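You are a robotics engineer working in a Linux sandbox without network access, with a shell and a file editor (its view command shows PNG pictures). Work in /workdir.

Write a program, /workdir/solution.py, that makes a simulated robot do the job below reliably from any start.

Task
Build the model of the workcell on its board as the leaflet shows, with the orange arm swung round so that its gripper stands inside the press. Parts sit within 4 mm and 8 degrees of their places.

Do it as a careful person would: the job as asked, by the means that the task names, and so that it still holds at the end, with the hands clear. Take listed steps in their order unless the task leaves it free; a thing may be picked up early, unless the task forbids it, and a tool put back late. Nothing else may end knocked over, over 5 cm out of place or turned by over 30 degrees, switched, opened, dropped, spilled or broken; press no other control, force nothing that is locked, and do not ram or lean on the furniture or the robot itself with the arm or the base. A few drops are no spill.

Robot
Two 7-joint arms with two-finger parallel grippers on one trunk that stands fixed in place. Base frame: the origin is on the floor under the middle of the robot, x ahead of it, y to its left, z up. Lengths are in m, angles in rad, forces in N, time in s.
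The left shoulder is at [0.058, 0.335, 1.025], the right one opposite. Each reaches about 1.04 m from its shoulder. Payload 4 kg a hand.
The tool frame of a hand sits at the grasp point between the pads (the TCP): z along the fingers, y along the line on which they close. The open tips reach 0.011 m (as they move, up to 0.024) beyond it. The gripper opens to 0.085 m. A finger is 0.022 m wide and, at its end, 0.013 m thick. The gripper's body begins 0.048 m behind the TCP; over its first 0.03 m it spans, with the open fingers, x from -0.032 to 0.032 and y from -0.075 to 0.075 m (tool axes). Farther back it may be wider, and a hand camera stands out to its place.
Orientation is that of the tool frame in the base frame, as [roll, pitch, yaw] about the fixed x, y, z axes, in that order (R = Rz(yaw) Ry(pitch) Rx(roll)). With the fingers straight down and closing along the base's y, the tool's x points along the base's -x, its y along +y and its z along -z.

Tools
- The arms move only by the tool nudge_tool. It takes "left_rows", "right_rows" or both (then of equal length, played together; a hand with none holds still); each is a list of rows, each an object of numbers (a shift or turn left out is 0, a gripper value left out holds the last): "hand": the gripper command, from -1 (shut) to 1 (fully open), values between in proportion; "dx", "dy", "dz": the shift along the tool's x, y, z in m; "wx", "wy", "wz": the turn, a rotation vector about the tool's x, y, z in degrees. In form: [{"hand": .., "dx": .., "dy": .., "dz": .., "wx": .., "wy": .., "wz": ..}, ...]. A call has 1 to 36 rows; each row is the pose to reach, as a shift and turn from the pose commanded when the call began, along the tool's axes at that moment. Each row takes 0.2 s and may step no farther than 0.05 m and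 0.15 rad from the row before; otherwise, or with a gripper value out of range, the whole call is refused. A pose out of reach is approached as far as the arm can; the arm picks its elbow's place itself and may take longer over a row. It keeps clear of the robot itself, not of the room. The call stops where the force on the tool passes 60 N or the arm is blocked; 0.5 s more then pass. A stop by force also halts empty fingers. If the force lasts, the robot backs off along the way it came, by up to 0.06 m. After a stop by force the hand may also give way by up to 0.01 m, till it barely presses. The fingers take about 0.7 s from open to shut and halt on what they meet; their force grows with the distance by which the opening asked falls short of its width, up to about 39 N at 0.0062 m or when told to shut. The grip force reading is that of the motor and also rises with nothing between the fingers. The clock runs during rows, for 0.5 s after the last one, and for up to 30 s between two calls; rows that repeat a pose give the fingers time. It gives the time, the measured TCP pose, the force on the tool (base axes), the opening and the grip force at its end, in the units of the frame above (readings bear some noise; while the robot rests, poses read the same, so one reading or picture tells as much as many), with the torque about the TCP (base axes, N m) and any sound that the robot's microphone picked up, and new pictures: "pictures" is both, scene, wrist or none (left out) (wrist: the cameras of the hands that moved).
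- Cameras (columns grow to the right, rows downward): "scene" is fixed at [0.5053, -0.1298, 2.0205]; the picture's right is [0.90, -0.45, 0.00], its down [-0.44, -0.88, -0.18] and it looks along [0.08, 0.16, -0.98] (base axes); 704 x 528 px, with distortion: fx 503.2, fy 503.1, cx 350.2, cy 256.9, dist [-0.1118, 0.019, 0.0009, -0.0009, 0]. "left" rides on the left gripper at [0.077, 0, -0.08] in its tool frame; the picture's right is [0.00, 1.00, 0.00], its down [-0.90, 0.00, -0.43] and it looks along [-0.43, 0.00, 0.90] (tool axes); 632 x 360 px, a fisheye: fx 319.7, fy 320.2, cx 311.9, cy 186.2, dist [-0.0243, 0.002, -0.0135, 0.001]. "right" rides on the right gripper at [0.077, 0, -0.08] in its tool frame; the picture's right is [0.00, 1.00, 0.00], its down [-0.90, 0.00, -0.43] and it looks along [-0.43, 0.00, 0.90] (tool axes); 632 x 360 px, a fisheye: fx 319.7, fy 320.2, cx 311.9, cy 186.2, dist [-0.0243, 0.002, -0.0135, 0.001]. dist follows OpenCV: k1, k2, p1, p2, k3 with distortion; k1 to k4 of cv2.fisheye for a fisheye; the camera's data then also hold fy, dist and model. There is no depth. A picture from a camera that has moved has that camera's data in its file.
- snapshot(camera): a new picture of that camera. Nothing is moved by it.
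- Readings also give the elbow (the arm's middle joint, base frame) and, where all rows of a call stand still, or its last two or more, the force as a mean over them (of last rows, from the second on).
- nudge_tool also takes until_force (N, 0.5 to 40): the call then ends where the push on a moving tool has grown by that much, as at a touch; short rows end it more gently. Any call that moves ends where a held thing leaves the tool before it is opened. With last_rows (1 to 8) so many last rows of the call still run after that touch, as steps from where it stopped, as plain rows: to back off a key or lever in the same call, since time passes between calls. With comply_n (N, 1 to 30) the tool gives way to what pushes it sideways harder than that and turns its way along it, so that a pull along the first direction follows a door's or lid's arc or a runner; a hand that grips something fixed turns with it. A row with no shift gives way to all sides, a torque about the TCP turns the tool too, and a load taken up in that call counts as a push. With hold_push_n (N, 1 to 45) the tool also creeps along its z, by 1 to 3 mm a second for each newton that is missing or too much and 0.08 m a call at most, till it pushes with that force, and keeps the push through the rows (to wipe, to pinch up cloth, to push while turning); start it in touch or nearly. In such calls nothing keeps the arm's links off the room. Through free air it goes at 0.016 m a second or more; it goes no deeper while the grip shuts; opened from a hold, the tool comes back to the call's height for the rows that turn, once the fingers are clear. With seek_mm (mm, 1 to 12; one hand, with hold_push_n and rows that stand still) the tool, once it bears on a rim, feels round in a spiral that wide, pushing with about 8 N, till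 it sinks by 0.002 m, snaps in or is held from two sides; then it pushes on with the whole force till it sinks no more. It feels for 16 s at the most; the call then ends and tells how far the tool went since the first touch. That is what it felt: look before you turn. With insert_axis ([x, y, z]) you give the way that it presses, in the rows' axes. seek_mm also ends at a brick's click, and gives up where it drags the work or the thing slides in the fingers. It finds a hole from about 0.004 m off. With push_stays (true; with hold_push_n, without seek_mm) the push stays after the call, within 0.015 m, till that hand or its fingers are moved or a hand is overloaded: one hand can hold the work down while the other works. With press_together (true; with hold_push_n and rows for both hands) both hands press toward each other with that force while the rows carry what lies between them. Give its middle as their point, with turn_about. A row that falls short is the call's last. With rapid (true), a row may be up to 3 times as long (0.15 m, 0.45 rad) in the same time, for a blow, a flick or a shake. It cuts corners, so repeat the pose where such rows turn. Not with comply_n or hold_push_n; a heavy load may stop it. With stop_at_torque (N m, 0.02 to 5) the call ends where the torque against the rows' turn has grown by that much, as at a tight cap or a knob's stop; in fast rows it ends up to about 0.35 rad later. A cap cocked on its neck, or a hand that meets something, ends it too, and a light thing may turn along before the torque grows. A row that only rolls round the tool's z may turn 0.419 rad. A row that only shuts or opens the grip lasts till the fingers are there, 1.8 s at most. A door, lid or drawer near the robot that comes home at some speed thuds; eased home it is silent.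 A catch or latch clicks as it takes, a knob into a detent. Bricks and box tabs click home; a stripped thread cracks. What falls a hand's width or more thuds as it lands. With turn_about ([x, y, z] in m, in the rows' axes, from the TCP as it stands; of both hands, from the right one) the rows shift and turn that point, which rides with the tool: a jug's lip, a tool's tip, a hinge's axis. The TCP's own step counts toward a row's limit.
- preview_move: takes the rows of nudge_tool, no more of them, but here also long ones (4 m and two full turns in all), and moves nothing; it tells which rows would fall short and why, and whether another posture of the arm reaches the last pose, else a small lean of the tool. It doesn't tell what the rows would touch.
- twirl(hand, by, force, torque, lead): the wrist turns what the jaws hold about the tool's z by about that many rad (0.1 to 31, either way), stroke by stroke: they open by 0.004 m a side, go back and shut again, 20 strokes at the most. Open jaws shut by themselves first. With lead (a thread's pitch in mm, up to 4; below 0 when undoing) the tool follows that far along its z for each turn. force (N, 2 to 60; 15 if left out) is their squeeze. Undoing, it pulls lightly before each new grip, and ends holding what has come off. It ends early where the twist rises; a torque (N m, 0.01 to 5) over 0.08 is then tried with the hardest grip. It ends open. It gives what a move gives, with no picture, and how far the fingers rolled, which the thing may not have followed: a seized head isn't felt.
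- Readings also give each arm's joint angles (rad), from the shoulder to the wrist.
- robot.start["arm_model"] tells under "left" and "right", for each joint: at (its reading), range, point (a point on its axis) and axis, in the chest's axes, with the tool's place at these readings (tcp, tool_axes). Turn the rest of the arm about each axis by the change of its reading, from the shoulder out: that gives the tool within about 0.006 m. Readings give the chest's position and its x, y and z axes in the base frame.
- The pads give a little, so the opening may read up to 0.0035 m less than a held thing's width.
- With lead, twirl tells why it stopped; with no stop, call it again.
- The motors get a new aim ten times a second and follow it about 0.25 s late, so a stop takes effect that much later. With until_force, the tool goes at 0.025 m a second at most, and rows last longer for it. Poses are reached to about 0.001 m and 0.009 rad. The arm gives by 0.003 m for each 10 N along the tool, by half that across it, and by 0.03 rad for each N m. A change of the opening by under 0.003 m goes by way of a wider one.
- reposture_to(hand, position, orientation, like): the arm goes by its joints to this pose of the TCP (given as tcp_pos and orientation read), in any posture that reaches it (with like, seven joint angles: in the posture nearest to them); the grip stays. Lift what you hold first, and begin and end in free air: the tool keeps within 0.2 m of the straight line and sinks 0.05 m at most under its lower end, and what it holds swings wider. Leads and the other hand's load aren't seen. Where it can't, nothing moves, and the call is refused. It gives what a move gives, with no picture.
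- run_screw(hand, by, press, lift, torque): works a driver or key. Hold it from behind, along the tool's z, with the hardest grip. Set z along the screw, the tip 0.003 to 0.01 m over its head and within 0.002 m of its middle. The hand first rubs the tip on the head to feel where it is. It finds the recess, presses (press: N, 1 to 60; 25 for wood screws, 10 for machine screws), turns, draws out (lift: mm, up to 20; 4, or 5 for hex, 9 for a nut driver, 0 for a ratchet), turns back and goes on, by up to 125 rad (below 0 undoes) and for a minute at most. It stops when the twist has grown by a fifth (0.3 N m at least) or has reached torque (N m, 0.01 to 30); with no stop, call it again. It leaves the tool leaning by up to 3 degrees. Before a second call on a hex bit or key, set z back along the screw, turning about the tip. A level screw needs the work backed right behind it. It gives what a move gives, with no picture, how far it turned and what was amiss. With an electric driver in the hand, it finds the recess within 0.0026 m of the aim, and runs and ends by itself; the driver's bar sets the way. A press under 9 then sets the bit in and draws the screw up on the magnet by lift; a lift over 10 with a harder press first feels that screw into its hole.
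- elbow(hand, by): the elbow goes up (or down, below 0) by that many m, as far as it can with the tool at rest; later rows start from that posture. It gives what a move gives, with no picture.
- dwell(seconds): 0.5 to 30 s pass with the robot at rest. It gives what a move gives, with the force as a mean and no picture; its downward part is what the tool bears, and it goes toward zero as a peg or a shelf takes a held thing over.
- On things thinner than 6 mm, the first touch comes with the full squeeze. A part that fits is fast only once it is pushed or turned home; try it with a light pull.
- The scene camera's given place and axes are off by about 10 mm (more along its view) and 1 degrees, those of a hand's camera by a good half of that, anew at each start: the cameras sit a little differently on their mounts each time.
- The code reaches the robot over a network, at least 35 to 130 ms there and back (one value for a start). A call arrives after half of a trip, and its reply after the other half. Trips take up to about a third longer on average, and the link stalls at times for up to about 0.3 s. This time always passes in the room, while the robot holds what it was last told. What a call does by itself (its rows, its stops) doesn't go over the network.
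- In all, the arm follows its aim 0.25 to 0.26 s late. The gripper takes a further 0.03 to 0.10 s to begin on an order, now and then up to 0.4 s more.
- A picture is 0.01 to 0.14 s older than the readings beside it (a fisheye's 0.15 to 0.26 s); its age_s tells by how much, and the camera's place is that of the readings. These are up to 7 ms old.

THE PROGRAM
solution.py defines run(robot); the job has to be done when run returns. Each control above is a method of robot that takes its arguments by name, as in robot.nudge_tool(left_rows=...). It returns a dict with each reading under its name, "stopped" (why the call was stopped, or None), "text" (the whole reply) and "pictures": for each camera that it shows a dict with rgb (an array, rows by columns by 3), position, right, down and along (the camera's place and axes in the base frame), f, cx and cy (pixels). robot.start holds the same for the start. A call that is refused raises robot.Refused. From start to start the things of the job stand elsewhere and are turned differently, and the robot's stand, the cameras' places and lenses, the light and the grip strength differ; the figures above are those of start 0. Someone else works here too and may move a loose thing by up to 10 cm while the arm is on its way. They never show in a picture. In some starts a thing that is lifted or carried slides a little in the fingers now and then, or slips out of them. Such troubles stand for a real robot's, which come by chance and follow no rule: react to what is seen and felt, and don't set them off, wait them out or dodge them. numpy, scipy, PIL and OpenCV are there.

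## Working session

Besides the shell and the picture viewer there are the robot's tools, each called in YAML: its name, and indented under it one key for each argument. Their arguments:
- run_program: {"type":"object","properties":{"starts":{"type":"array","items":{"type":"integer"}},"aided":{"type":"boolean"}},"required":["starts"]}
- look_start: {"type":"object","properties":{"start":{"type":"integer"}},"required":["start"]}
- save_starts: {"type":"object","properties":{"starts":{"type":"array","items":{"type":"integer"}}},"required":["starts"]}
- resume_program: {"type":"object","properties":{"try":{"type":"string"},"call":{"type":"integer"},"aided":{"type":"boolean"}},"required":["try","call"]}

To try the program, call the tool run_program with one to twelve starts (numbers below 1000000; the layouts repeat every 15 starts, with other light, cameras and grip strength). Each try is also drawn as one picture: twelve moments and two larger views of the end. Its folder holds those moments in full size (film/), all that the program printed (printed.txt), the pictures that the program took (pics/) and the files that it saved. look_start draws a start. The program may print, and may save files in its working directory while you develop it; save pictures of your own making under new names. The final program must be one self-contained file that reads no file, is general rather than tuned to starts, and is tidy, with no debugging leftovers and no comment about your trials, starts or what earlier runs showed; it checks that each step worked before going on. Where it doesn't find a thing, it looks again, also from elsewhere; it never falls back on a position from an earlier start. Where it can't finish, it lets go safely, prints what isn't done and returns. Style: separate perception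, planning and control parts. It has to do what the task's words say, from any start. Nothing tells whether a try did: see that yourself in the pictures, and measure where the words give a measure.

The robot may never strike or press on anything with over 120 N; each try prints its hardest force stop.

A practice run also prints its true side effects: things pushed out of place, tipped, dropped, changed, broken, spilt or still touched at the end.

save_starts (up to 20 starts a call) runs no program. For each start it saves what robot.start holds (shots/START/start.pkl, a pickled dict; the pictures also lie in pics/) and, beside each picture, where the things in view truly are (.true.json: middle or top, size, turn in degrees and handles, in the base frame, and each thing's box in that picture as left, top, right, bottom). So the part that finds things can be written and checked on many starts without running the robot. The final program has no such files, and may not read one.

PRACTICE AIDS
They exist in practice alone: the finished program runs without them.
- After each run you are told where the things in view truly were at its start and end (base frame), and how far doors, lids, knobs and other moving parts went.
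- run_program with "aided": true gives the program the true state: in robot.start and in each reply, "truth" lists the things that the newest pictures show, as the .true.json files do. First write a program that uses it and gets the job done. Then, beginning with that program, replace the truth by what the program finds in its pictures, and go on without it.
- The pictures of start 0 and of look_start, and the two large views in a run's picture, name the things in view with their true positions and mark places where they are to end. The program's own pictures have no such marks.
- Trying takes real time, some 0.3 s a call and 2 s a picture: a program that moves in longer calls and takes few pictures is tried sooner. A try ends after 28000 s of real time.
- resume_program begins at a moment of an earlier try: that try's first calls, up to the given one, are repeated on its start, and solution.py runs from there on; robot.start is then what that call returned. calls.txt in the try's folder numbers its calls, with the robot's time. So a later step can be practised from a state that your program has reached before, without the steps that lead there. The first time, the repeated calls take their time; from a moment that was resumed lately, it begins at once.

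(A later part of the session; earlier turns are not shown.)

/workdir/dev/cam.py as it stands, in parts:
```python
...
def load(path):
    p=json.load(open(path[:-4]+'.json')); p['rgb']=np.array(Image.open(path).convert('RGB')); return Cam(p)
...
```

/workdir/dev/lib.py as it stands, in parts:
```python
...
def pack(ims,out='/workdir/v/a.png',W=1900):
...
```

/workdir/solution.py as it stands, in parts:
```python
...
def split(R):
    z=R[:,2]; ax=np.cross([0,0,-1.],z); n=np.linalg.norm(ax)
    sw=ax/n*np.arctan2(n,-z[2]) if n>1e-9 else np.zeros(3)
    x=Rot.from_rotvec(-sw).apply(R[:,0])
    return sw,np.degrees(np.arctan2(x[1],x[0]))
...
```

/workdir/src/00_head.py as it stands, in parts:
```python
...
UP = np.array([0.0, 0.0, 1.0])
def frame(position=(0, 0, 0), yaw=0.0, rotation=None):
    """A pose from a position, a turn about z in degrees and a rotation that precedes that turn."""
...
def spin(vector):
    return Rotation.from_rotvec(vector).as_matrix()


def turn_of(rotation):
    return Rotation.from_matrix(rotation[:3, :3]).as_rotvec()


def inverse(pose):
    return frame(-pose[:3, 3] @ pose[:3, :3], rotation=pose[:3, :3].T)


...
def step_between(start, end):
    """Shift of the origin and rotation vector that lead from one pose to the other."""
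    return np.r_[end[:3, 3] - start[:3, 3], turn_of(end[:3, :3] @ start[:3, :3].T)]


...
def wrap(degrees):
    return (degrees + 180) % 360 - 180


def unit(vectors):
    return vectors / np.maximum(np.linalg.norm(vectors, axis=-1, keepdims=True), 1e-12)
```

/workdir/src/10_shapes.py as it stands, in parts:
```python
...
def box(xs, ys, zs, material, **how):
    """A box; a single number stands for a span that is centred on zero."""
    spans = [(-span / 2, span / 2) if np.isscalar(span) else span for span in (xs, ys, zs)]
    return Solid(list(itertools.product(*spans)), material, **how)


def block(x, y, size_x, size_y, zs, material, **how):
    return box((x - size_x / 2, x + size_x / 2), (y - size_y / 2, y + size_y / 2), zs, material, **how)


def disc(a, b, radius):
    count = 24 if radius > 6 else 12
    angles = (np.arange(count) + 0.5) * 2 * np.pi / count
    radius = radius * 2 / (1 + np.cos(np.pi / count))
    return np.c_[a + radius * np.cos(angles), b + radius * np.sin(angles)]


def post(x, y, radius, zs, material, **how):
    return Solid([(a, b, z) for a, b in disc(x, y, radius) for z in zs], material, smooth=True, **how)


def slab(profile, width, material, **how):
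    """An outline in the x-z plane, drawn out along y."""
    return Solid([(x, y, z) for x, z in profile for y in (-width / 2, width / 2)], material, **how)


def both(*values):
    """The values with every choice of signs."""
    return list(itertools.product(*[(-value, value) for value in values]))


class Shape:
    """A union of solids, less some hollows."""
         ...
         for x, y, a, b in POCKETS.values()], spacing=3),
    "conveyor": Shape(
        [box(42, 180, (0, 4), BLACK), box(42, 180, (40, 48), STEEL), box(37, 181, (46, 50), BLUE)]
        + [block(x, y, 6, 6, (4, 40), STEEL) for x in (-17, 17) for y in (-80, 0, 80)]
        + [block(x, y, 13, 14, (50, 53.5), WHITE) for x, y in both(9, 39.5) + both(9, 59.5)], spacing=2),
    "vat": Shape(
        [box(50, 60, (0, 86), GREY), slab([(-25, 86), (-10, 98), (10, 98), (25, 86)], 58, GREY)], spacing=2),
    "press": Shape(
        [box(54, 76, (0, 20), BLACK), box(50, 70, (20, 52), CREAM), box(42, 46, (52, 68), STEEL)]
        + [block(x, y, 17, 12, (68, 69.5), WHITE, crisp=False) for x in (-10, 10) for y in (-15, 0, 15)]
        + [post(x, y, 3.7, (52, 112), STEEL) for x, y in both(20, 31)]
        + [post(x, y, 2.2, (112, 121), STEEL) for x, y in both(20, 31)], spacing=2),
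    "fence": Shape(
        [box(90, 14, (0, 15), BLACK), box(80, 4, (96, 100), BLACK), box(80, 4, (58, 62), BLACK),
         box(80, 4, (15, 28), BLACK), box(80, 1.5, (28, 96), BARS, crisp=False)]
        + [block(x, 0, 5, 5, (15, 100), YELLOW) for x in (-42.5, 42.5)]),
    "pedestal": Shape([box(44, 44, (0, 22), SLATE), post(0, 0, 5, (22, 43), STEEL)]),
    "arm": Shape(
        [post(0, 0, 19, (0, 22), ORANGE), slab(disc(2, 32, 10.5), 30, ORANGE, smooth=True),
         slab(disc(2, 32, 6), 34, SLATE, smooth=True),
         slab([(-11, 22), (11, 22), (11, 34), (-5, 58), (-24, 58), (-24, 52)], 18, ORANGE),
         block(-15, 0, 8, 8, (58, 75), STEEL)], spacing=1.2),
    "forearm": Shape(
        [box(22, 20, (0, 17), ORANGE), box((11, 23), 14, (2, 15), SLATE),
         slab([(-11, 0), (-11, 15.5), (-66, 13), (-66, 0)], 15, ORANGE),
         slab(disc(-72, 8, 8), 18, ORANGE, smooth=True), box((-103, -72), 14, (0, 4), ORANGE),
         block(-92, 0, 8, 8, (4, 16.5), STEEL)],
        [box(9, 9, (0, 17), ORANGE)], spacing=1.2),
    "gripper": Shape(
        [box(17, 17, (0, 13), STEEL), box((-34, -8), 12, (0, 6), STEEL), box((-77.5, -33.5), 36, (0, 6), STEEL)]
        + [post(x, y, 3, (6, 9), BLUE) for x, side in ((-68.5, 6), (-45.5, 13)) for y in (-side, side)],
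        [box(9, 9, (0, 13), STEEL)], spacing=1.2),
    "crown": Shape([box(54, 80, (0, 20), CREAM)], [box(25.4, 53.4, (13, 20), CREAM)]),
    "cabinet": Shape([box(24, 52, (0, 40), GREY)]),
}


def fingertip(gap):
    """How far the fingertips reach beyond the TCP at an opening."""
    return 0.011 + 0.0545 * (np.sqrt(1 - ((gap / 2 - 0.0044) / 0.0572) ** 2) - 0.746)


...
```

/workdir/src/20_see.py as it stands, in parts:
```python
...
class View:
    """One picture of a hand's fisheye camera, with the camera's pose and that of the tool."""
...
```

```bash
cd /workdir && python - <<'EOF'
s=open('src/10_shapes.py').read()
a=s.index('    "conveyor": Shape('); b=s.index('def fingertip')
s=s[:a]+'''    "conveyor": Shape(
        [box(42, 180, (0, 3), BLACK), box(41.6, 180, (41, 49), STEEL), box(37.4, 181, (46, 49.6), BLUE)]
        + [block(x, y, 5.8, 6, (3, 41), STEEL) for x in (-17.9, 17.9) for y in (-79, 0, 79)]
        + [block(x, y, 13, 14, (49.6, 53.3), WHITE) for x, y in both(9, 38.4) + both(9, 58.4)], spacing=2),
    "vat": Shape([slab([(x, z) for x in (-24.9, 24.9) for z in (0, 88)] + [(-10, 98), (10, 98)], 59.6, GREY)],
                 spacing=2),
    "press": Shape(
        [box(53.8, 75.9, (0, 22.5), BLACK), box(49.6, 71.7, (22.5, 55), CREAM), box(43.2, 47, (55, 70.5), STEEL)]
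        + [post(x, y, 4, (55, 112), STEEL) for x, y in both(20, 31)]
        + [post(x, y, 2.5, (112, 121), STEEL) for x, y in both(20, 31)], spacing=2),
    "fence": Shape(
        [box(89.6, 14, (0, 16), BLACK), box(80, 4, (94.5, 98), BLACK), box(80, 4, (56, 60.5), BLACK),
         box(80, 4, (16, 28.5), BLACK), box(80, 1.5, (28.5, 94.5), BARS, crisp=False)]
        + [block(x, 0, 5, 5, (16, 99.6), YELLOW) for x in (-42.5, 42.5)]),
    "pedestal": Shape([box(43.8, 43.8, (0, 21), SLATE), post(0, 0, 4.9, (21, 42.5), STEEL)]),
    "arm": Shape(
        [post(0, 0, 18.9, (0, 21.8), ORANGE), slab(disc(3.2, 31.5, 9.7), 25.8, ORANGE, smooth=True),
         slab(disc(3.2, 31.5, 5.6), 29.2, SLATE, smooth=True),
         slab([(-8, 21.8), (12.3, 21.8), (12.3, 33.9), (-6.4, 57.6), (-23.5, 57.6), (-23.5, 52)], 17.5, ORANGE),
         block(-15, 0, 7.3, 7.3, (57.6, 74.7), STEEL)], spacing=1.2),
    "forearm": Shape(
        [box(21.4, 19.3, (0, 16.5), ORANGE), box((10.7, 23.5), 13.1, (1.6, 14.4), SLATE),
         slab([(-10.7, 0), (-10.7, 14.8), (-68, 12.2), (-68, 0)], 14.3, ORANGE),
         slab(disc(-72.5, 8, 7.5), 17.6, ORANGE, smooth=True), box((-102, -72.5), 13.4, (0, 4.2), ORANGE),
         block(-93, 0, 7.1, 7.1, (4.2, 16.8), STEEL)],
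        [box(8.8, 8.8, (0, 16.5), ORANGE)], spacing=1.2),
    "gripper": Shape(
        [box(17.5, 17.5, (0, 12.5), STEEL), box((-33, -8.75), 11.5, (0, 8.4), STEEL),
         box((-77, -33), 35.3, (0, 9), STEEL)]
        + [post(x, y, 2.9, (9, 9.4), BLUE) for x, side in ((-68.7, 6), (-45.5, 13)) for y in (-side, side)],
        [box(9.8, 9.8, (0, 12.5), STEEL)], spacing=1.2),
    "crown": Shape([box(53.8, 79.9, (0, 19.6), CREAM)], [box(25.6, 53.4, (12.6, 19.6), CREAM)]),
    "cabinet": Shape([box(23.6, 51.5, (0, 39.5), GREY)]),
}


'''+s[b:]
open('src/10_shapes.py','w').write(s)
s=open('src/00_head.py').read()
s+='''

def attitude(heading, lean=0.0, toward=None):
    """The tool's rotation: fingers down and the camera's side at a heading, then the fingers leaned toward another."""
    toward = np.radians(heading if toward is None else toward)
    swing = spin(np.radians(lean) * np.array([np.sin(toward), -np.cos(toward), 0]))
    return swing @ frame(yaw=heading)[:3, :3] @ np.diag([1.0, -1, -1])


def swing_and_heading(pose):
    """Undoes attitude: the lean as a rotation vector, and the heading in degrees."""
    axis = np.cross(-UP, pose[:3, 2])
    swing = unit(axis) * np.arctan2(np.linalg.norm(axis), -pose[2, 2])
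    side = spin(-swing) @ pose[:3, 0]
    return swing, np.degrees(np.arctan2(side[1], side[0]))


'''
open('src/00_head.py','w').write(s.replace('\n\n\n\n\ndef','\n\n\ndef').replace('\n\n\n\ndef','\n\n\ndef'))
EOF
cat > dev/x_survey.py <<'EOF'
import pickle
def tool_of(r,side): return frame(r[side+'_tcp_pos'],rotation=Rotation.from_euler('xyz',r[side+'_orientation']).as_matrix())
class A:
    def __init__(s,robot,side):
        s.robot,s.side=robot,side; s.take(robot.start); p=robot.start['pictures'][side]
        s.mount=inverse(s.tool)@frame(p['position'],rotation=Rotation.from_matrix(np.array([p['right'],p['down'],p['along']]).T).as_matrix())
        s.h=swing_and_heading(s.tool)[1]; s.h+=360*np.round(((-1 if side=='left' else 1)*np.degrees(s.q[6])-s.h)/360)
    def take(s,r): s.r=r; s.tool=tool_of(r,s.side); s.q=r[s.side+'_joint angles']; s.gap=r[s.side+'_finger_gap']; return r
    def go(s,T,settle=3,gap=None,**kw):
        s0,h0=swing_and_heading(s.tool); h0=s.h+wrap(h0-s.h); s1,h1=swing_and_heading(T); s.h=h1
        n=int(np.ceil(max(np.linalg.norm(T[:3,3]-s.tool[:3,3])/0.045,(np.linalg.norm(s1-s0)+abs(np.radians(h1-h0)))/0.14,1)))
        P=[frame(s.tool[:3,3]+(T[:3,3]-s.tool[:3,3])*t,rotation=spin(s0+(s1-s0)*t)@attitude(h0+(h1-h0)*t)) for t in np.arange(1,n+1)/n]
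        base=s.tool
        while P:
            c,P=P[:20],P[20:]
            if not P: c=c+[c[-1]]*settle
            r=s.rows([inverse(base)@p for p in c],gap,**({} if P else kw)); base=c[-1]
            if r['stopped']: break
        return r
    def rows(s,rel,gap=None,**kw):
        rows=[dict(zip(('dx','dy','dz','wx','wy','wz'),map(float,np.r_[p[:3,3],np.degrees(turn_of(p))]))) for p in rel]
        if gap is not None:
            for w in rows: w['hand']=float(np.clip(gap/0.0425-1,-1,1))
        r=s.take(s.robot.nudge_tool(**{s.side+'_rows':rows},**kw))
        for l in r['text'].split('\n'):
            if 'reach' in l or 'short' in l: print('  !',l)
        if r['stopped']: print('  stopped',r['stopped'])
        return r
    def campose(s,p,R): return frame(np.array(p)-R@s.mount[:3,3],rotation=R)
    def aim(s,t,d,R): return s.campose(np.array(t)-R@s.mount[:3,2]*d,R)
def run(robot):
    np.set_printoptions(suppress=True,precision=4,linewidth=200)
    log=[]; L,R=A(robot,'left'),A(robot,'right'); B=np.array([0.685,0.11,0.754])
    R.go(frame([0.42,-0.45,1.1],rotation=attitude(0)))
    for a,g in ((L,1),(R,-1)):
        Z=0.11+g*0.33
        for T in [a.campose([0.68,0.11+g*0.08,1.10],attitude(0,25)),a.campose([0.64,Z+g*0.05,1.07],attitude(0,25)),a.campose([0.86,Z-g*0.03,1.07],attitude(0,25)),
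                  a.aim(B+[0,g*0.05,0],0.3,attitude(-g*80,55)),a.aim(B+[0,g*0.02,0],0.27,attitude(-g*30,-5)),a.aim(B+[0,g*0.05,0],0.27,attitude(g*80,-10))]:
            r=a.go(T,pictures='wrist'); d=step_between(T,a.tool)*1e3
            print(a.side,r['t'],d.round(1),np.round(a.q,2))
            log.append(dict(side=a.side,tool=a.tool,gap=a.gap,pic=r['pictures'][a.side],truth=r.get('truth'),mount=a.mount))
        a.go(frame([0.42,g*0.45,1.1],rotation=attitude(0)))
    pickle.dump(dict(log=log,truth=robot.start.get('truth')),open('log.pkl','wb'))
    print(robot.preview_move(right_rows=[dict(dx=0.2),dict(dx=0.5,dz=0.1),dict(dx=0.2,wz=170),dict(dx=0.2,wz=200)]))
    print(r['text'])
EOF
cat src/00_head.py dev/x_survey.py > solution.py
```

```text
(no output)
```

run_program:
  starts: [0,1,3]
  aided: true

```text
start 0: the program ran to its end; ended at 61 s after 18 calls; force stops 0; side effects: none; picture: runs/009_start0/film.png
truly, at the start (base frame, m): model press middle [0.74, 0.423, 0.8], turned -82.0 degrees; model press crown middle [0.608, 0.517, 0.75], turned -55.0 degrees; model cabinet middle [0.59, 0.399, 0.76], turned -61.0 degrees; model vat middle [0.739, 0.533, 0.789], turned -76.0 degrees; model conveyor middle [0.635, -0.348, 0.767], turned -105.0 degrees; model fence middle [0.853, 0.43, 0.79], turned -97.0 degrees; model fence middle [0.835, -0.199, 0.79], turned -78.0 degrees; model pedestal middle [0.586, -0.149, 0.761], turned -88.0 degrees; orange model arm middle [0.62, -0.217, 0.777], turned -68.0 degrees; orange model forearm middle [0.689, -0.219, 0.748], turned -74.0 degrees; model gripper middle [0.767, -0.226, 0.746], turned -79.0 degrees; layout board middle [0.685, 0.11, 0.747], turned -90.0 degrees
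truly, at the end (base frame, m): model press middle [0.74, 0.423, 0.8], turned -82.0 degrees; model press crown middle [0.608, 0.517, 0.75], turned -55.0 degrees; model cabinet middle [0.59, 0.399, 0.76], turned -61.0 degrees; model vat middle [0.739, 0.533, 0.789], turned -76.0 degrees; model conveyor middle [0.635, -0.348, 0.767], turned -105.0 degrees; model fence middle [0.853, 0.43, 0.79], turned -97.0 degrees; model fence middle [0.835, -0.199, 0.79], turned -78.0 degrees; model pedestal middle [0.586, -0.149, 0.761], turned -88.0 degrees; orange model arm middle [0.62, -0.217, 0.777], turned -68.0 degrees; orange model forearm middle [0.689, -0.219, 0.748], turned -74.0 degrees; model gripper middle [0.767, -0.226, 0.746], turned -79.0 degrees
sture of the arm reaches the last pose)', 'truth': [{'name': 'model press', 'centre': [0.74, 0.423, 0.8], 'size': [0.054, 0.076, 0.121], 'yaw': -82.0, 'tilt': 0, 'foot_top_z': [0.74, 0.861]}, {'name': 'model press crown', 'centre': [0.608, 0.517, 0.75], 'size': [0.054, 0.08, 0.02], 'yaw': -55.0, 'tilt': 0, 'foot_top_z': [0.74, 0.76]}, {'name': 'model cabinet', 'centre': [0.59, 0.399, 0.76], 'size': [0.024, 0.052, 0.04], 'yaw': -61.0, 'tilt': 0, 'foot_top_z': [0.74, 0.78]}, {'name': 'model vat', 'centre': [0.739, 0.533, 0.789], 'size': [0.05, 0.06, 0.098], 'yaw': -76.0, 'tilt': 0, 'foot_top_z': [0.74, 0.838]}, {'name': 'model conveyor', 'centre': [0.635, -0.348, 0.767], 'size': [0.042, 0.181, 0.054], 'yaw': -105.0, 'tilt': 0, 'foot_top_z': [0.74, 0.794]}, {'name': 'model fence', 'centre': [0.853, 0.43, 0.79], 'size': [0.09, 0.014, 0.1], 'yaw': -97.0, 'tilt': 0, 'foot_top_z': [0.74, 0.84]}, {'name': 'model fence', 'centre': [0.835, -0.199, 0.79], 'size': [0.09, 0.014, 0.1], 'yaw': -78.0, 'tilt': 0, 'foot_top_z': [0.74, 0.84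]}, {'name': 'model pedestal', 'centre': [0.586, -0.149, 0.761], 'size': [0.044, 0.044, 0.043], 'yaw': -88.0, 'tilt': 0, 'foot_top_z': [0.74, 0.783]}, {'name': 'orange model arm', 'centre': [0.62, -0.217, 0.777], 'size': [0.043, 0.038, 0.075], 'yaw': -68.0, 'tilt': 0, 'foot_top_z': [0.74, 0.815]}, {'name': 'orange model forearm', 'centre': [0.689, -0.219, 0.748], 'size': [0.126, 0.02, 0.017], 'yaw': -74.0, 'tilt': 0, 'foot_top_z': [0.74, 0.757]}, {'name': 'model gripper', 'centre': [0.767, -0.226, 0.746], 'size': [0.086, 0.036, 0.013], 'yaw': -79.0, 'tilt': 0, 'foot_top_z': [0.74, 0.753]}], 'pictures': {}}
t: 56.3
left_tcp_pos: [0.4198, 0.4488, 1.1004]
left_orientation: [-3.134, 0.006, -0.004]
left_force: [0.1, -0.6, 0.3]
left_mean force: [-0.25, 0.01, -0.25]
left_torque: [-0.02, 0.01, 0.02]
left_finger_gap: 0.0849
left_grip_force: 0.0
left_joint angles: [-0.559, 0.175, -0.298, 1.499, 0.059, 1.477, 0.262]
left_elbow: [0.1167, 0.3729, 1.4403]
right_tcp_pos: [0.6968, -0.0059, 0.9084]
right_orientation: [3.139, 0.183, -1.394]
right_force: [-0.4, -0.6, 0.2]
right_mean force: [0.03, -0.07, -0.15]
right_torque: [0.0, 0.0, 0.0]
right_finger_gap: 0.085
right_grip_force: 0.0
right_joint angles: [0.328, 1.194, -0.489, 0.323, 0.279, 1.606, -1.881]
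right_elbow: [0.432, -0.2084, 1.1857]
right joints allow a turn about the tool's z of: [1.222, -4.887]
chest position: [-0.0008, 0.0, 1.0253]
chest axes: [[1.0, 0.0, 0.0], [0.0, 1.0, 0.0], [0.0, 0.0, 1.0]]

start 1: the program ran to its end; ended at 62 s after 18 calls; force stops 0; side effects: none; picture: runs/009_start1/film.png
truly, at the start (base frame, m): model press middle [0.731, 0.397, 0.8], turned -99.0 degrees; model press crown middle [0.609, 0.51, 0.75], turned -75.0 degrees; model cabinet middle [0.588, 0.359, 0.76], turned -107.0 degrees; model vat middle [0.709, 0.533, 0.789], turned -89.0 degrees; model conveyor middle [0.768, -0.349, 0.767], turned -111.0 degrees; model fence middle [0.872, 0.428, 0.79], turned -93.0 degrees; model fence middle [0.899, -0.124, 0.79], turned -75.0 degrees; model pedestal middle [0.582, -0.146, 0.761], turned -75.0 degrees; orange model arm middle [0.621, -0.244, 0.777], turned -70.0 degrees; orange model forearm middle [0.702, -0.182, 0.748], turned -72.0 degrees; model gripper middle [0.777, -0.209, 0.746], turned -72.0 degrees; layout board middle [0.685, 0.11, 0.747], turned -90.0 degrees
truly, at the end (base frame, m): model press middle [0.731, 0.397, 0.8], turned -99.0 degrees; model press crown middle [0.609, 0.51, 0.75], turned -75.0 degrees; model cabinet middle [0.588, 0.359, 0.76], turned -107.0 degrees; model vat middle [0.709, 0.533, 0.789], turned -89.0 degrees; model conveyor middle [0.768, -0.349, 0.767], turned -111.0 degrees; model fence middle [0.872, 0.428, 0.79], turned -93.0 degrees; model fence middle [0.899, -0.124, 0.79], turned -75.0 degrees; model pedestal middle [0.582, -0.146, 0.761], turned -75.0 degrees; orange model arm middle [0.621, -0.244, 0.777], turned -70.0 degrees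; orange model forearm middle [0.702, -0.182, 0.748], turned -72.0 degrees; model gripper middle [0.777, -0.209, 0.746], turned -72.0 degrees
e of the arm reaches the last pose)', 'truth': [{'name': 'model press', 'centre': [0.731, 0.397, 0.8], 'size': [0.054, 0.076, 0.121], 'yaw': -99.0, 'tilt': 0, 'foot_top_z': [0.74, 0.861]}, {'name': 'model press crown', 'centre': [0.609, 0.51, 0.75], 'size': [0.054, 0.08, 0.02], 'yaw': -75.0, 'tilt': 0, 'foot_top_z': [0.74, 0.76]}, {'name': 'model cabinet', 'centre': [0.588, 0.359, 0.76], 'size': [0.024, 0.052, 0.04], 'yaw': -107.0, 'tilt': 0, 'foot_top_z': [0.74, 0.78]}, {'name': 'model vat', 'centre': [0.709, 0.533, 0.789], 'size': [0.05, 0.06, 0.098], 'yaw': -89.0, 'tilt': 0, 'foot_top_z': [0.74, 0.838]}, {'name': 'model conveyor', 'centre': [0.768, -0.349, 0.767], 'size': [0.042, 0.181, 0.054], 'yaw': -111.0, 'tilt': 0, 'foot_top_z': [0.74, 0.794]}, {'name': 'model fence', 'centre': [0.872, 0.428, 0.79], 'size': [0.09, 0.014, 0.1], 'yaw': -93.0, 'tilt': 0, 'foot_top_z': [0.74, 0.84]}, {'name': 'model fence', 'centre': [0.899, -0.124, 0.79], 'size': [0.09, 0.014, 0.1], 'yaw': -75.0, 'tilt': 0, 'foot_top_z': [0.74, 0.84]}, {'name': 'model pedestal', 'centre': [0.582, -0.146, 0.761], 'size': [0.044, 0.044, 0.043], 'yaw': -75.0, 'tilt': 0, 'foot_top_z': [0.74, 0.783]}, {'name': 'orange model arm', 'centre': [0.621, -0.244, 0.777], 'size': [0.043, 0.038, 0.075], 'yaw': -70.0, 'tilt': 0, 'foot_top_z': [0.74, 0.815]}, {'name': 'orange model forearm', 'centre': [0.702, -0.182, 0.748], 'size': [0.126, 0.02, 0.017], 'yaw': -72.0, 'tilt': 0, 'foot_top_z': [0.74, 0.757]}, {'name': 'model gripper', 'centre': [0.777, -0.209, 0.746], 'size': [0.086, 0.036, 0.013], 'yaw': -72.0, 'tilt': 0, 'foot_top_z': [0.74, 0.753]}], 'pictures': {}}
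t: 57.5
left_tcp_pos: [0.4171, 0.4484, 1.0998]
left_orientation: [-3.138, 0.001, -0.001]
left_force: [0.2, -0.7, -0.3]
left_mean force: [0.01, 0.03, 0.09]
left_torque: [0.01, -0.02, -0.01]
left_finger_gap: 0.0851
left_grip_force: 0.1
left_joint angles: [-0.304, 0.154, 0.019, 1.515, 0.0, 1.471, 0.323]
left_elbow: [0.121, 0.3525, 1.4403]
right_tcp_pos: [0.6975, -0.0076, 0.9089]
right_orientation: [3.137, 0.176, -1.395]
right_force: [0.1, 0.3, -0.7]
right_mean force: [-0.05, -0.07, 0.01]
right_torque: [-0.02, 0.02, 0.01]
right_finger_gap: 0.0853
right_grip_force: 0.2
right_joint angles: [0.339, 1.199, -0.438, 0.302, 0.239, 1.62, -1.873]
right_elbow: [0.4296, -0.2083, 1.1794]
right joints allow a turn about the tool's z of: [1.222, -4.887]
chest position: [-0.0004, 0.0, 1.0249]
chest axes: [[1.0, 0.0, 0.0], [0.0, 1.0, 0.0], [0.0, 0.0, 1.0]]

start 3: the program ran to its end; ended at 59 s after 18 calls; force stops 0; side effects: none; picture: runs/009_start3/film.png
truly, at the start (base frame, m): model press middle [0.727, 0.389, 0.8], turned -117.0 degrees; model press crown middle [0.624, 0.531, 0.75], turned -120.0 degrees; model cabinet middle [0.637, 0.391, 0.76], turned -88.0 degrees; model vat middle [0.764, 0.493, 0.789], turned -128.0 degrees; model conveyor middle [0.65, -0.347, 0.767], turned -73.0 degrees; model fence middle [0.836, 0.434, 0.79], turned -77.0 degrees; model fence middle [0.853, -0.117, 0.79], turned -97.0 degrees; model pedestal middle [0.612, -0.158, 0.761], turned -100.0 degrees; orange model arm middle [0.624, -0.224, 0.777], turned -80.0 degrees; orange model forearm middle [0.702, -0.191, 0.748], turned -98.0 degrees; model gripper middle [0.766, -0.224, 0.746], turned -82.0 degrees; layout board middle [0.685, 0.11, 0.747], turned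 -90.0 degrees
truly, at the end (base frame, m): model press middle [0.727, 0.389, 0.8], turned -117.0 degrees; model press crown middle [0.624, 0.531, 0.75], turned -120.0 degrees; model cabinet middle [0.637, 0.391, 0.76], turned -88.0 degrees; model vat middle [0.764, 0.493, 0.789], turned -128.0 degrees; model conveyor middle [0.65, -0.347, 0.767], turned -73.0 degrees; model fence middle [0.836, 0.434, 0.79], turned -77.0 degrees; model fence middle [0.853, -0.117, 0.79], turned -97.0 degrees; model pedestal middle [0.612, -0.158, 0.761], turned -100.0 degrees; orange model arm middle [0.624, -0.224, 0.777], turned -80.0 degrees; orange model forearm middle [0.702, -0.191, 0.748], turned -98.0 degrees; model gripper middle [0.766, -0.224, 0.746], turned -82.0 degrees
of the arm reaches the last pose)', 'truth': [{'name': 'model press', 'centre': [0.727, 0.389, 0.8], 'size': [0.054, 0.076, 0.121], 'yaw': -117.0, 'tilt': 0, 'foot_top_z': [0.74, 0.861]}, {'name': 'model press crown', 'centre': [0.624, 0.531, 0.75], 'size': [0.054, 0.08, 0.02], 'yaw': -120.0, 'tilt': 0, 'foot_top_z': [0.74, 0.76]}, {'name': 'model cabinet', 'centre': [0.637, 0.391, 0.76], 'size': [0.024, 0.052, 0.04], 'yaw': -88.0, 'tilt': 0, 'foot_top_z': [0.74, 0.78]}, {'name': 'model vat', 'centre': [0.764, 0.493, 0.789], 'size': [0.05, 0.06, 0.098], 'yaw': -128.0, 'tilt': 0, 'foot_top_z': [0.74, 0.838]}, {'name': 'model conveyor', 'centre': [0.65, -0.347, 0.767], 'size': [0.042, 0.181, 0.054], 'yaw': -73.0, 'tilt': 0, 'foot_top_z': [0.74, 0.794]}, {'name': 'model fence', 'centre': [0.836, 0.434, 0.79], 'size': [0.09, 0.014, 0.1], 'yaw': -77.0, 'tilt': 0, 'foot_top_z': [0.74, 0.84]}, {'name': 'model fence', 'centre': [0.853, -0.117, 0.79], 'size': [0.09, 0.014, 0.1], 'yaw': -97.0, 'tilt': 0, 'foot_top_z':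 [0.74, 0.84]}, {'name': 'model pedestal', 'centre': [0.612, -0.158, 0.761], 'size': [0.044, 0.044, 0.043], 'yaw': -100.0, 'tilt': 0, 'foot_top_z': [0.74, 0.783]}, {'name': 'orange model arm', 'centre': [0.624, -0.224, 0.777], 'size': [0.043, 0.038, 0.075], 'yaw': -80.0, 'tilt': 0, 'foot_top_z': [0.74, 0.815]}, {'name': 'orange model forearm', 'centre': [0.702, -0.191, 0.748], 'size': [0.126, 0.02, 0.017], 'yaw': -98.0, 'tilt': 0, 'foot_top_z': [0.74, 0.757]}, {'name': 'model gripper', 'centre': [0.766, -0.224, 0.746], 'size': [0.086, 0.036, 0.013], 'yaw': -82.0, 'tilt': 0, 'foot_top_z': [0.74, 0.753]}], 'pictures': {}}
t: 54.9
left_tcp_pos: [0.4221, 0.4488, 1.1008]
left_orientation: [-3.141, -0.003, -0.006]
left_force: [0.8, -0.5, 0.0]
left_mean force: [-0.12, 0.26, -0.1]
left_torque: [0.01, 0.0, 0.06]
left_finger_gap: 0.0851
left_grip_force: 0.0
left_joint angles: [-0.433, 0.164, -0.133, 1.508, 0.021, 1.47, 0.304]
left_elbow: [0.1196, 0.363, 1.4412]
right_tcp_pos: [0.6948, -0.0043, 0.9081]
right_orientation: [3.139, 0.175, -1.395]
right_force: [0.2, 0.0, -0.4]
right_mean force: [0.18, 0.17, 0.0]
right_torque: [-0.01, 0.05, -0.01]
right_finger_gap: 0.0853
right_grip_force: 0.0
right_joint angles: [0.335, 1.197, -0.482, 0.316, 0.279, 1.613, -1.885]
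right_elbow: [0.4293, -0.206, 1.1797]
right joints allow a turn about the tool's z of: [1.222, -5.061]
chest position: [0.0002, 0.0004, 1.0251]
chest axes: [[1.0, 0.0, 0.0], [0.0, 1.0, 0.0], [0.0, 0.0, 1.0]]
```

```bash
cd /workdir && for s in 0 1 3; do ls -l --time-style=full-iso runs/009_start$s runs/009_start$s/pics | awk '{print $7,$9}' | cut -c1-8,19- | sort | sed -n '4p;$p'; done; head -c 2600 runs/009_start0/printed.txt; cat runs/009_start0/calls.txt | cut -c1-150 | head -20
```

```text
 
07:29:12 film
 
07:29:12 film
 
07:29:11 film
left 13.5 [-0.   0.1 -0.2 -2.3 -0.7 -2.1] [ 0.11  0.48 -0.29  1.52  0.39  0.78 -0.56]
left 16.1 [-1.2  0.7  0.9  2.3 -0.7  2.1] [-0.7   0.47 -0.47  1.68  0.13  0.62  0.22]
left 18.6 [ 0.4 -1.6 -0.5  3.3 -1.7  3.5] [-0.24  0.92 -0.33  0.81  0.26  1.01 -0.  ]
left 23.4 [-0.7  2.1  2.1 -1.8  4.1 -5. ] [-0.81  1.25 -1.14  1.22  0.09  1.05  1.54]
  ! left hand out of reach, approached as far as the arm can: row 13 (row 13: joint 4 at its end (1 is at the shoulder); short by 0.004 m and 0.017 rad)
left 27.0 [ -6.3  14.4  -1.6 -90.3 -26.5 -66.1] [ 0.28  1.3  -0.4   0.02  0.34  1.86  0.29]
left 31.4 [ 0.   2.1  1.6 -0.9 -2.4 -1.8] [ 0.05  0.94 -0.06  0.83 -0.13  1.39 -1.46]
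right 38.7 [-0.5  0.4  3.4 -0.5 -0.7  3.7] [ 0.51  0.73 -0.34  1.08  0.58  1.08 -0.93]
right 41.3 [-0.5 -1.6 -3.7 -0.5 -0.7  3.7] [-0.17  0.42 -0.42  1.77  0.44  0.59 -0.5 ]
right 43.8 [-1.7  0.2  2.7 -2.4 -1.7 -7.1] [ 0.1   0.95 -0.37  0.75  0.47  1.08 -0.4 ]
right 48.6 [ 3.2  0.1  1.3  0.9 -1.1  0.4] [-0.51  1.29 -1.28  1.38  0.38  0.67  1.11]
  ! right hand out of reach, approached as far as the arm can: row 10 (row 10: joint 4 at its end (1 is at the shoulder); short by 0.008 m and 0.052 rad)
right 51.7 [ -23.2  -59.3   -2.9  329.5 -117.1  268.1] [ 0.42  1.31 -0.68  0.08  0.42  1.64  0.3 ]
right 56.3 [ 0.1 -0.4 -0.1  7.9  4.   2.7] [ 0.33  1.19 -0.49  0.32  0.28  1.61 -1.88]
{'stopped': None, 'text': 'right hand would fall short: row 2, 3 (row 2: joint 4, 6 at its end (1 is at the shoulder); short by 0.242 m and 0.0 rad; another posture of the arm reaches the last pose)', 'right hand would fall short': 'row 2, 3 (row 2: joint 4, 6 at its end (1 is at the shoulder); short by 0.242 m and 0.0 rad; another posture of the arm reaches the last pose)', 'truth': [{'name': 'model press', 'centre': [0.74, 0.423, 0.8], 'size': [0.054, 0.076, 0.121], 'yaw': -82.0, 'tilt': 0, 'foot_top_z': [0.74, 0.861]}, {'name': 'model press crown', 'centre': [0.608, 0.517, 0.75], 'size': [0.054, 0.08, 0.02], 'yaw': -55.0, 'tilt': 0, 'foot_top_z': [0.74, 0.76]}, {'name': 'model cabinet', 'centre': [0.59, 0.399, 0.76], 'size': [0.024, 0.052, 0.04], 'yaw': -61.0, 'tilt': 0, 'foot_top_z': [0.74, 0.78]}, {'name': 'model vat', 'centre': [0.739, 0.533, 0.789], 'size': [0.05, 0.06, 0.098], 'yaw': -76.0, 'tilt': 0, 'foot_top_z': [0.74, 0.838]}, {'name': 'model conveyor', 'centre': [0.635, -0.348, 0.767], 'size': [0.042, 0.181, 0.054], 'yaw': -105.0, 'tilt': 0, 'foot_top_z': [0.74, 0.794]}, {'name': 'model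 fence', 'centre': [0.853, 0.43, 0.79], 'size': [0.09, 0.014, 0.1], 'yaw': -97.0, 'tilt': 0, 'foot_top_z': [0.74, 0.84]},1 4.6 s nudge_tool
2 6.4 s nudge_tool
3 11.1 s nudge_tool
4 13.5 s nudge_tool
5 16.1 s nudge_tool
6 18.6 s nudge_tool
7 23.4 s nudge_tool
8 27.0 s nudge_tool
9 31.4 s nudge_tool
10 35.1 s nudge_tool
11 38.7 s nudge_tool
12 41.3 s nudge_tool
13 43.8 s nudge_tool
14 48.6 s nudge_tool
15 51.7 s nudge_tool
16 56.3 s nudge_tool
17 60.4 s nudge_tool
18 60.6 s preview_move
```

```bash
cd /workdir/dev && cat > s1.py <<'EOF'
from lib import *
D=pickle.load(open(sys.argv[1]+'/log.pkl','rb'))
ims=[]
for l in D['log']:
    v=View(l['pic'],l['tool'],l['gap'],l['tool']@l['mount']); im=v.rgb.copy(); im[~v.free]//=2; ims.append(cv2.resize(im,None,fx=.74,fy=.74,interpolation=cv2.INTER_AREA))
    w=l['tool'][:3,3]-0.3095*l['tool'][:3,2]; print(np.linalg.norm(w-[0.059,0.335*(1 if l['side']=='left' else -1),1.025]).round(4),end=' ')
print(l['mount'])
pack(ims)
EOF
python s1.py ../runs/009_start1
```

```text
0.5392 0.4952 0.6766 0.5957 0.7369 0.6772 0.6346 0.4776 0.6869 0.5673 0.7367 0.7297 [[-0.   -0.9  -0.43  0.08]
 [ 1.   -0.   -0.   -0.  ]
 [ 0.   -0.43  0.9  -0.08]
 [ 0.    0.    0.    1.  ]]
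```

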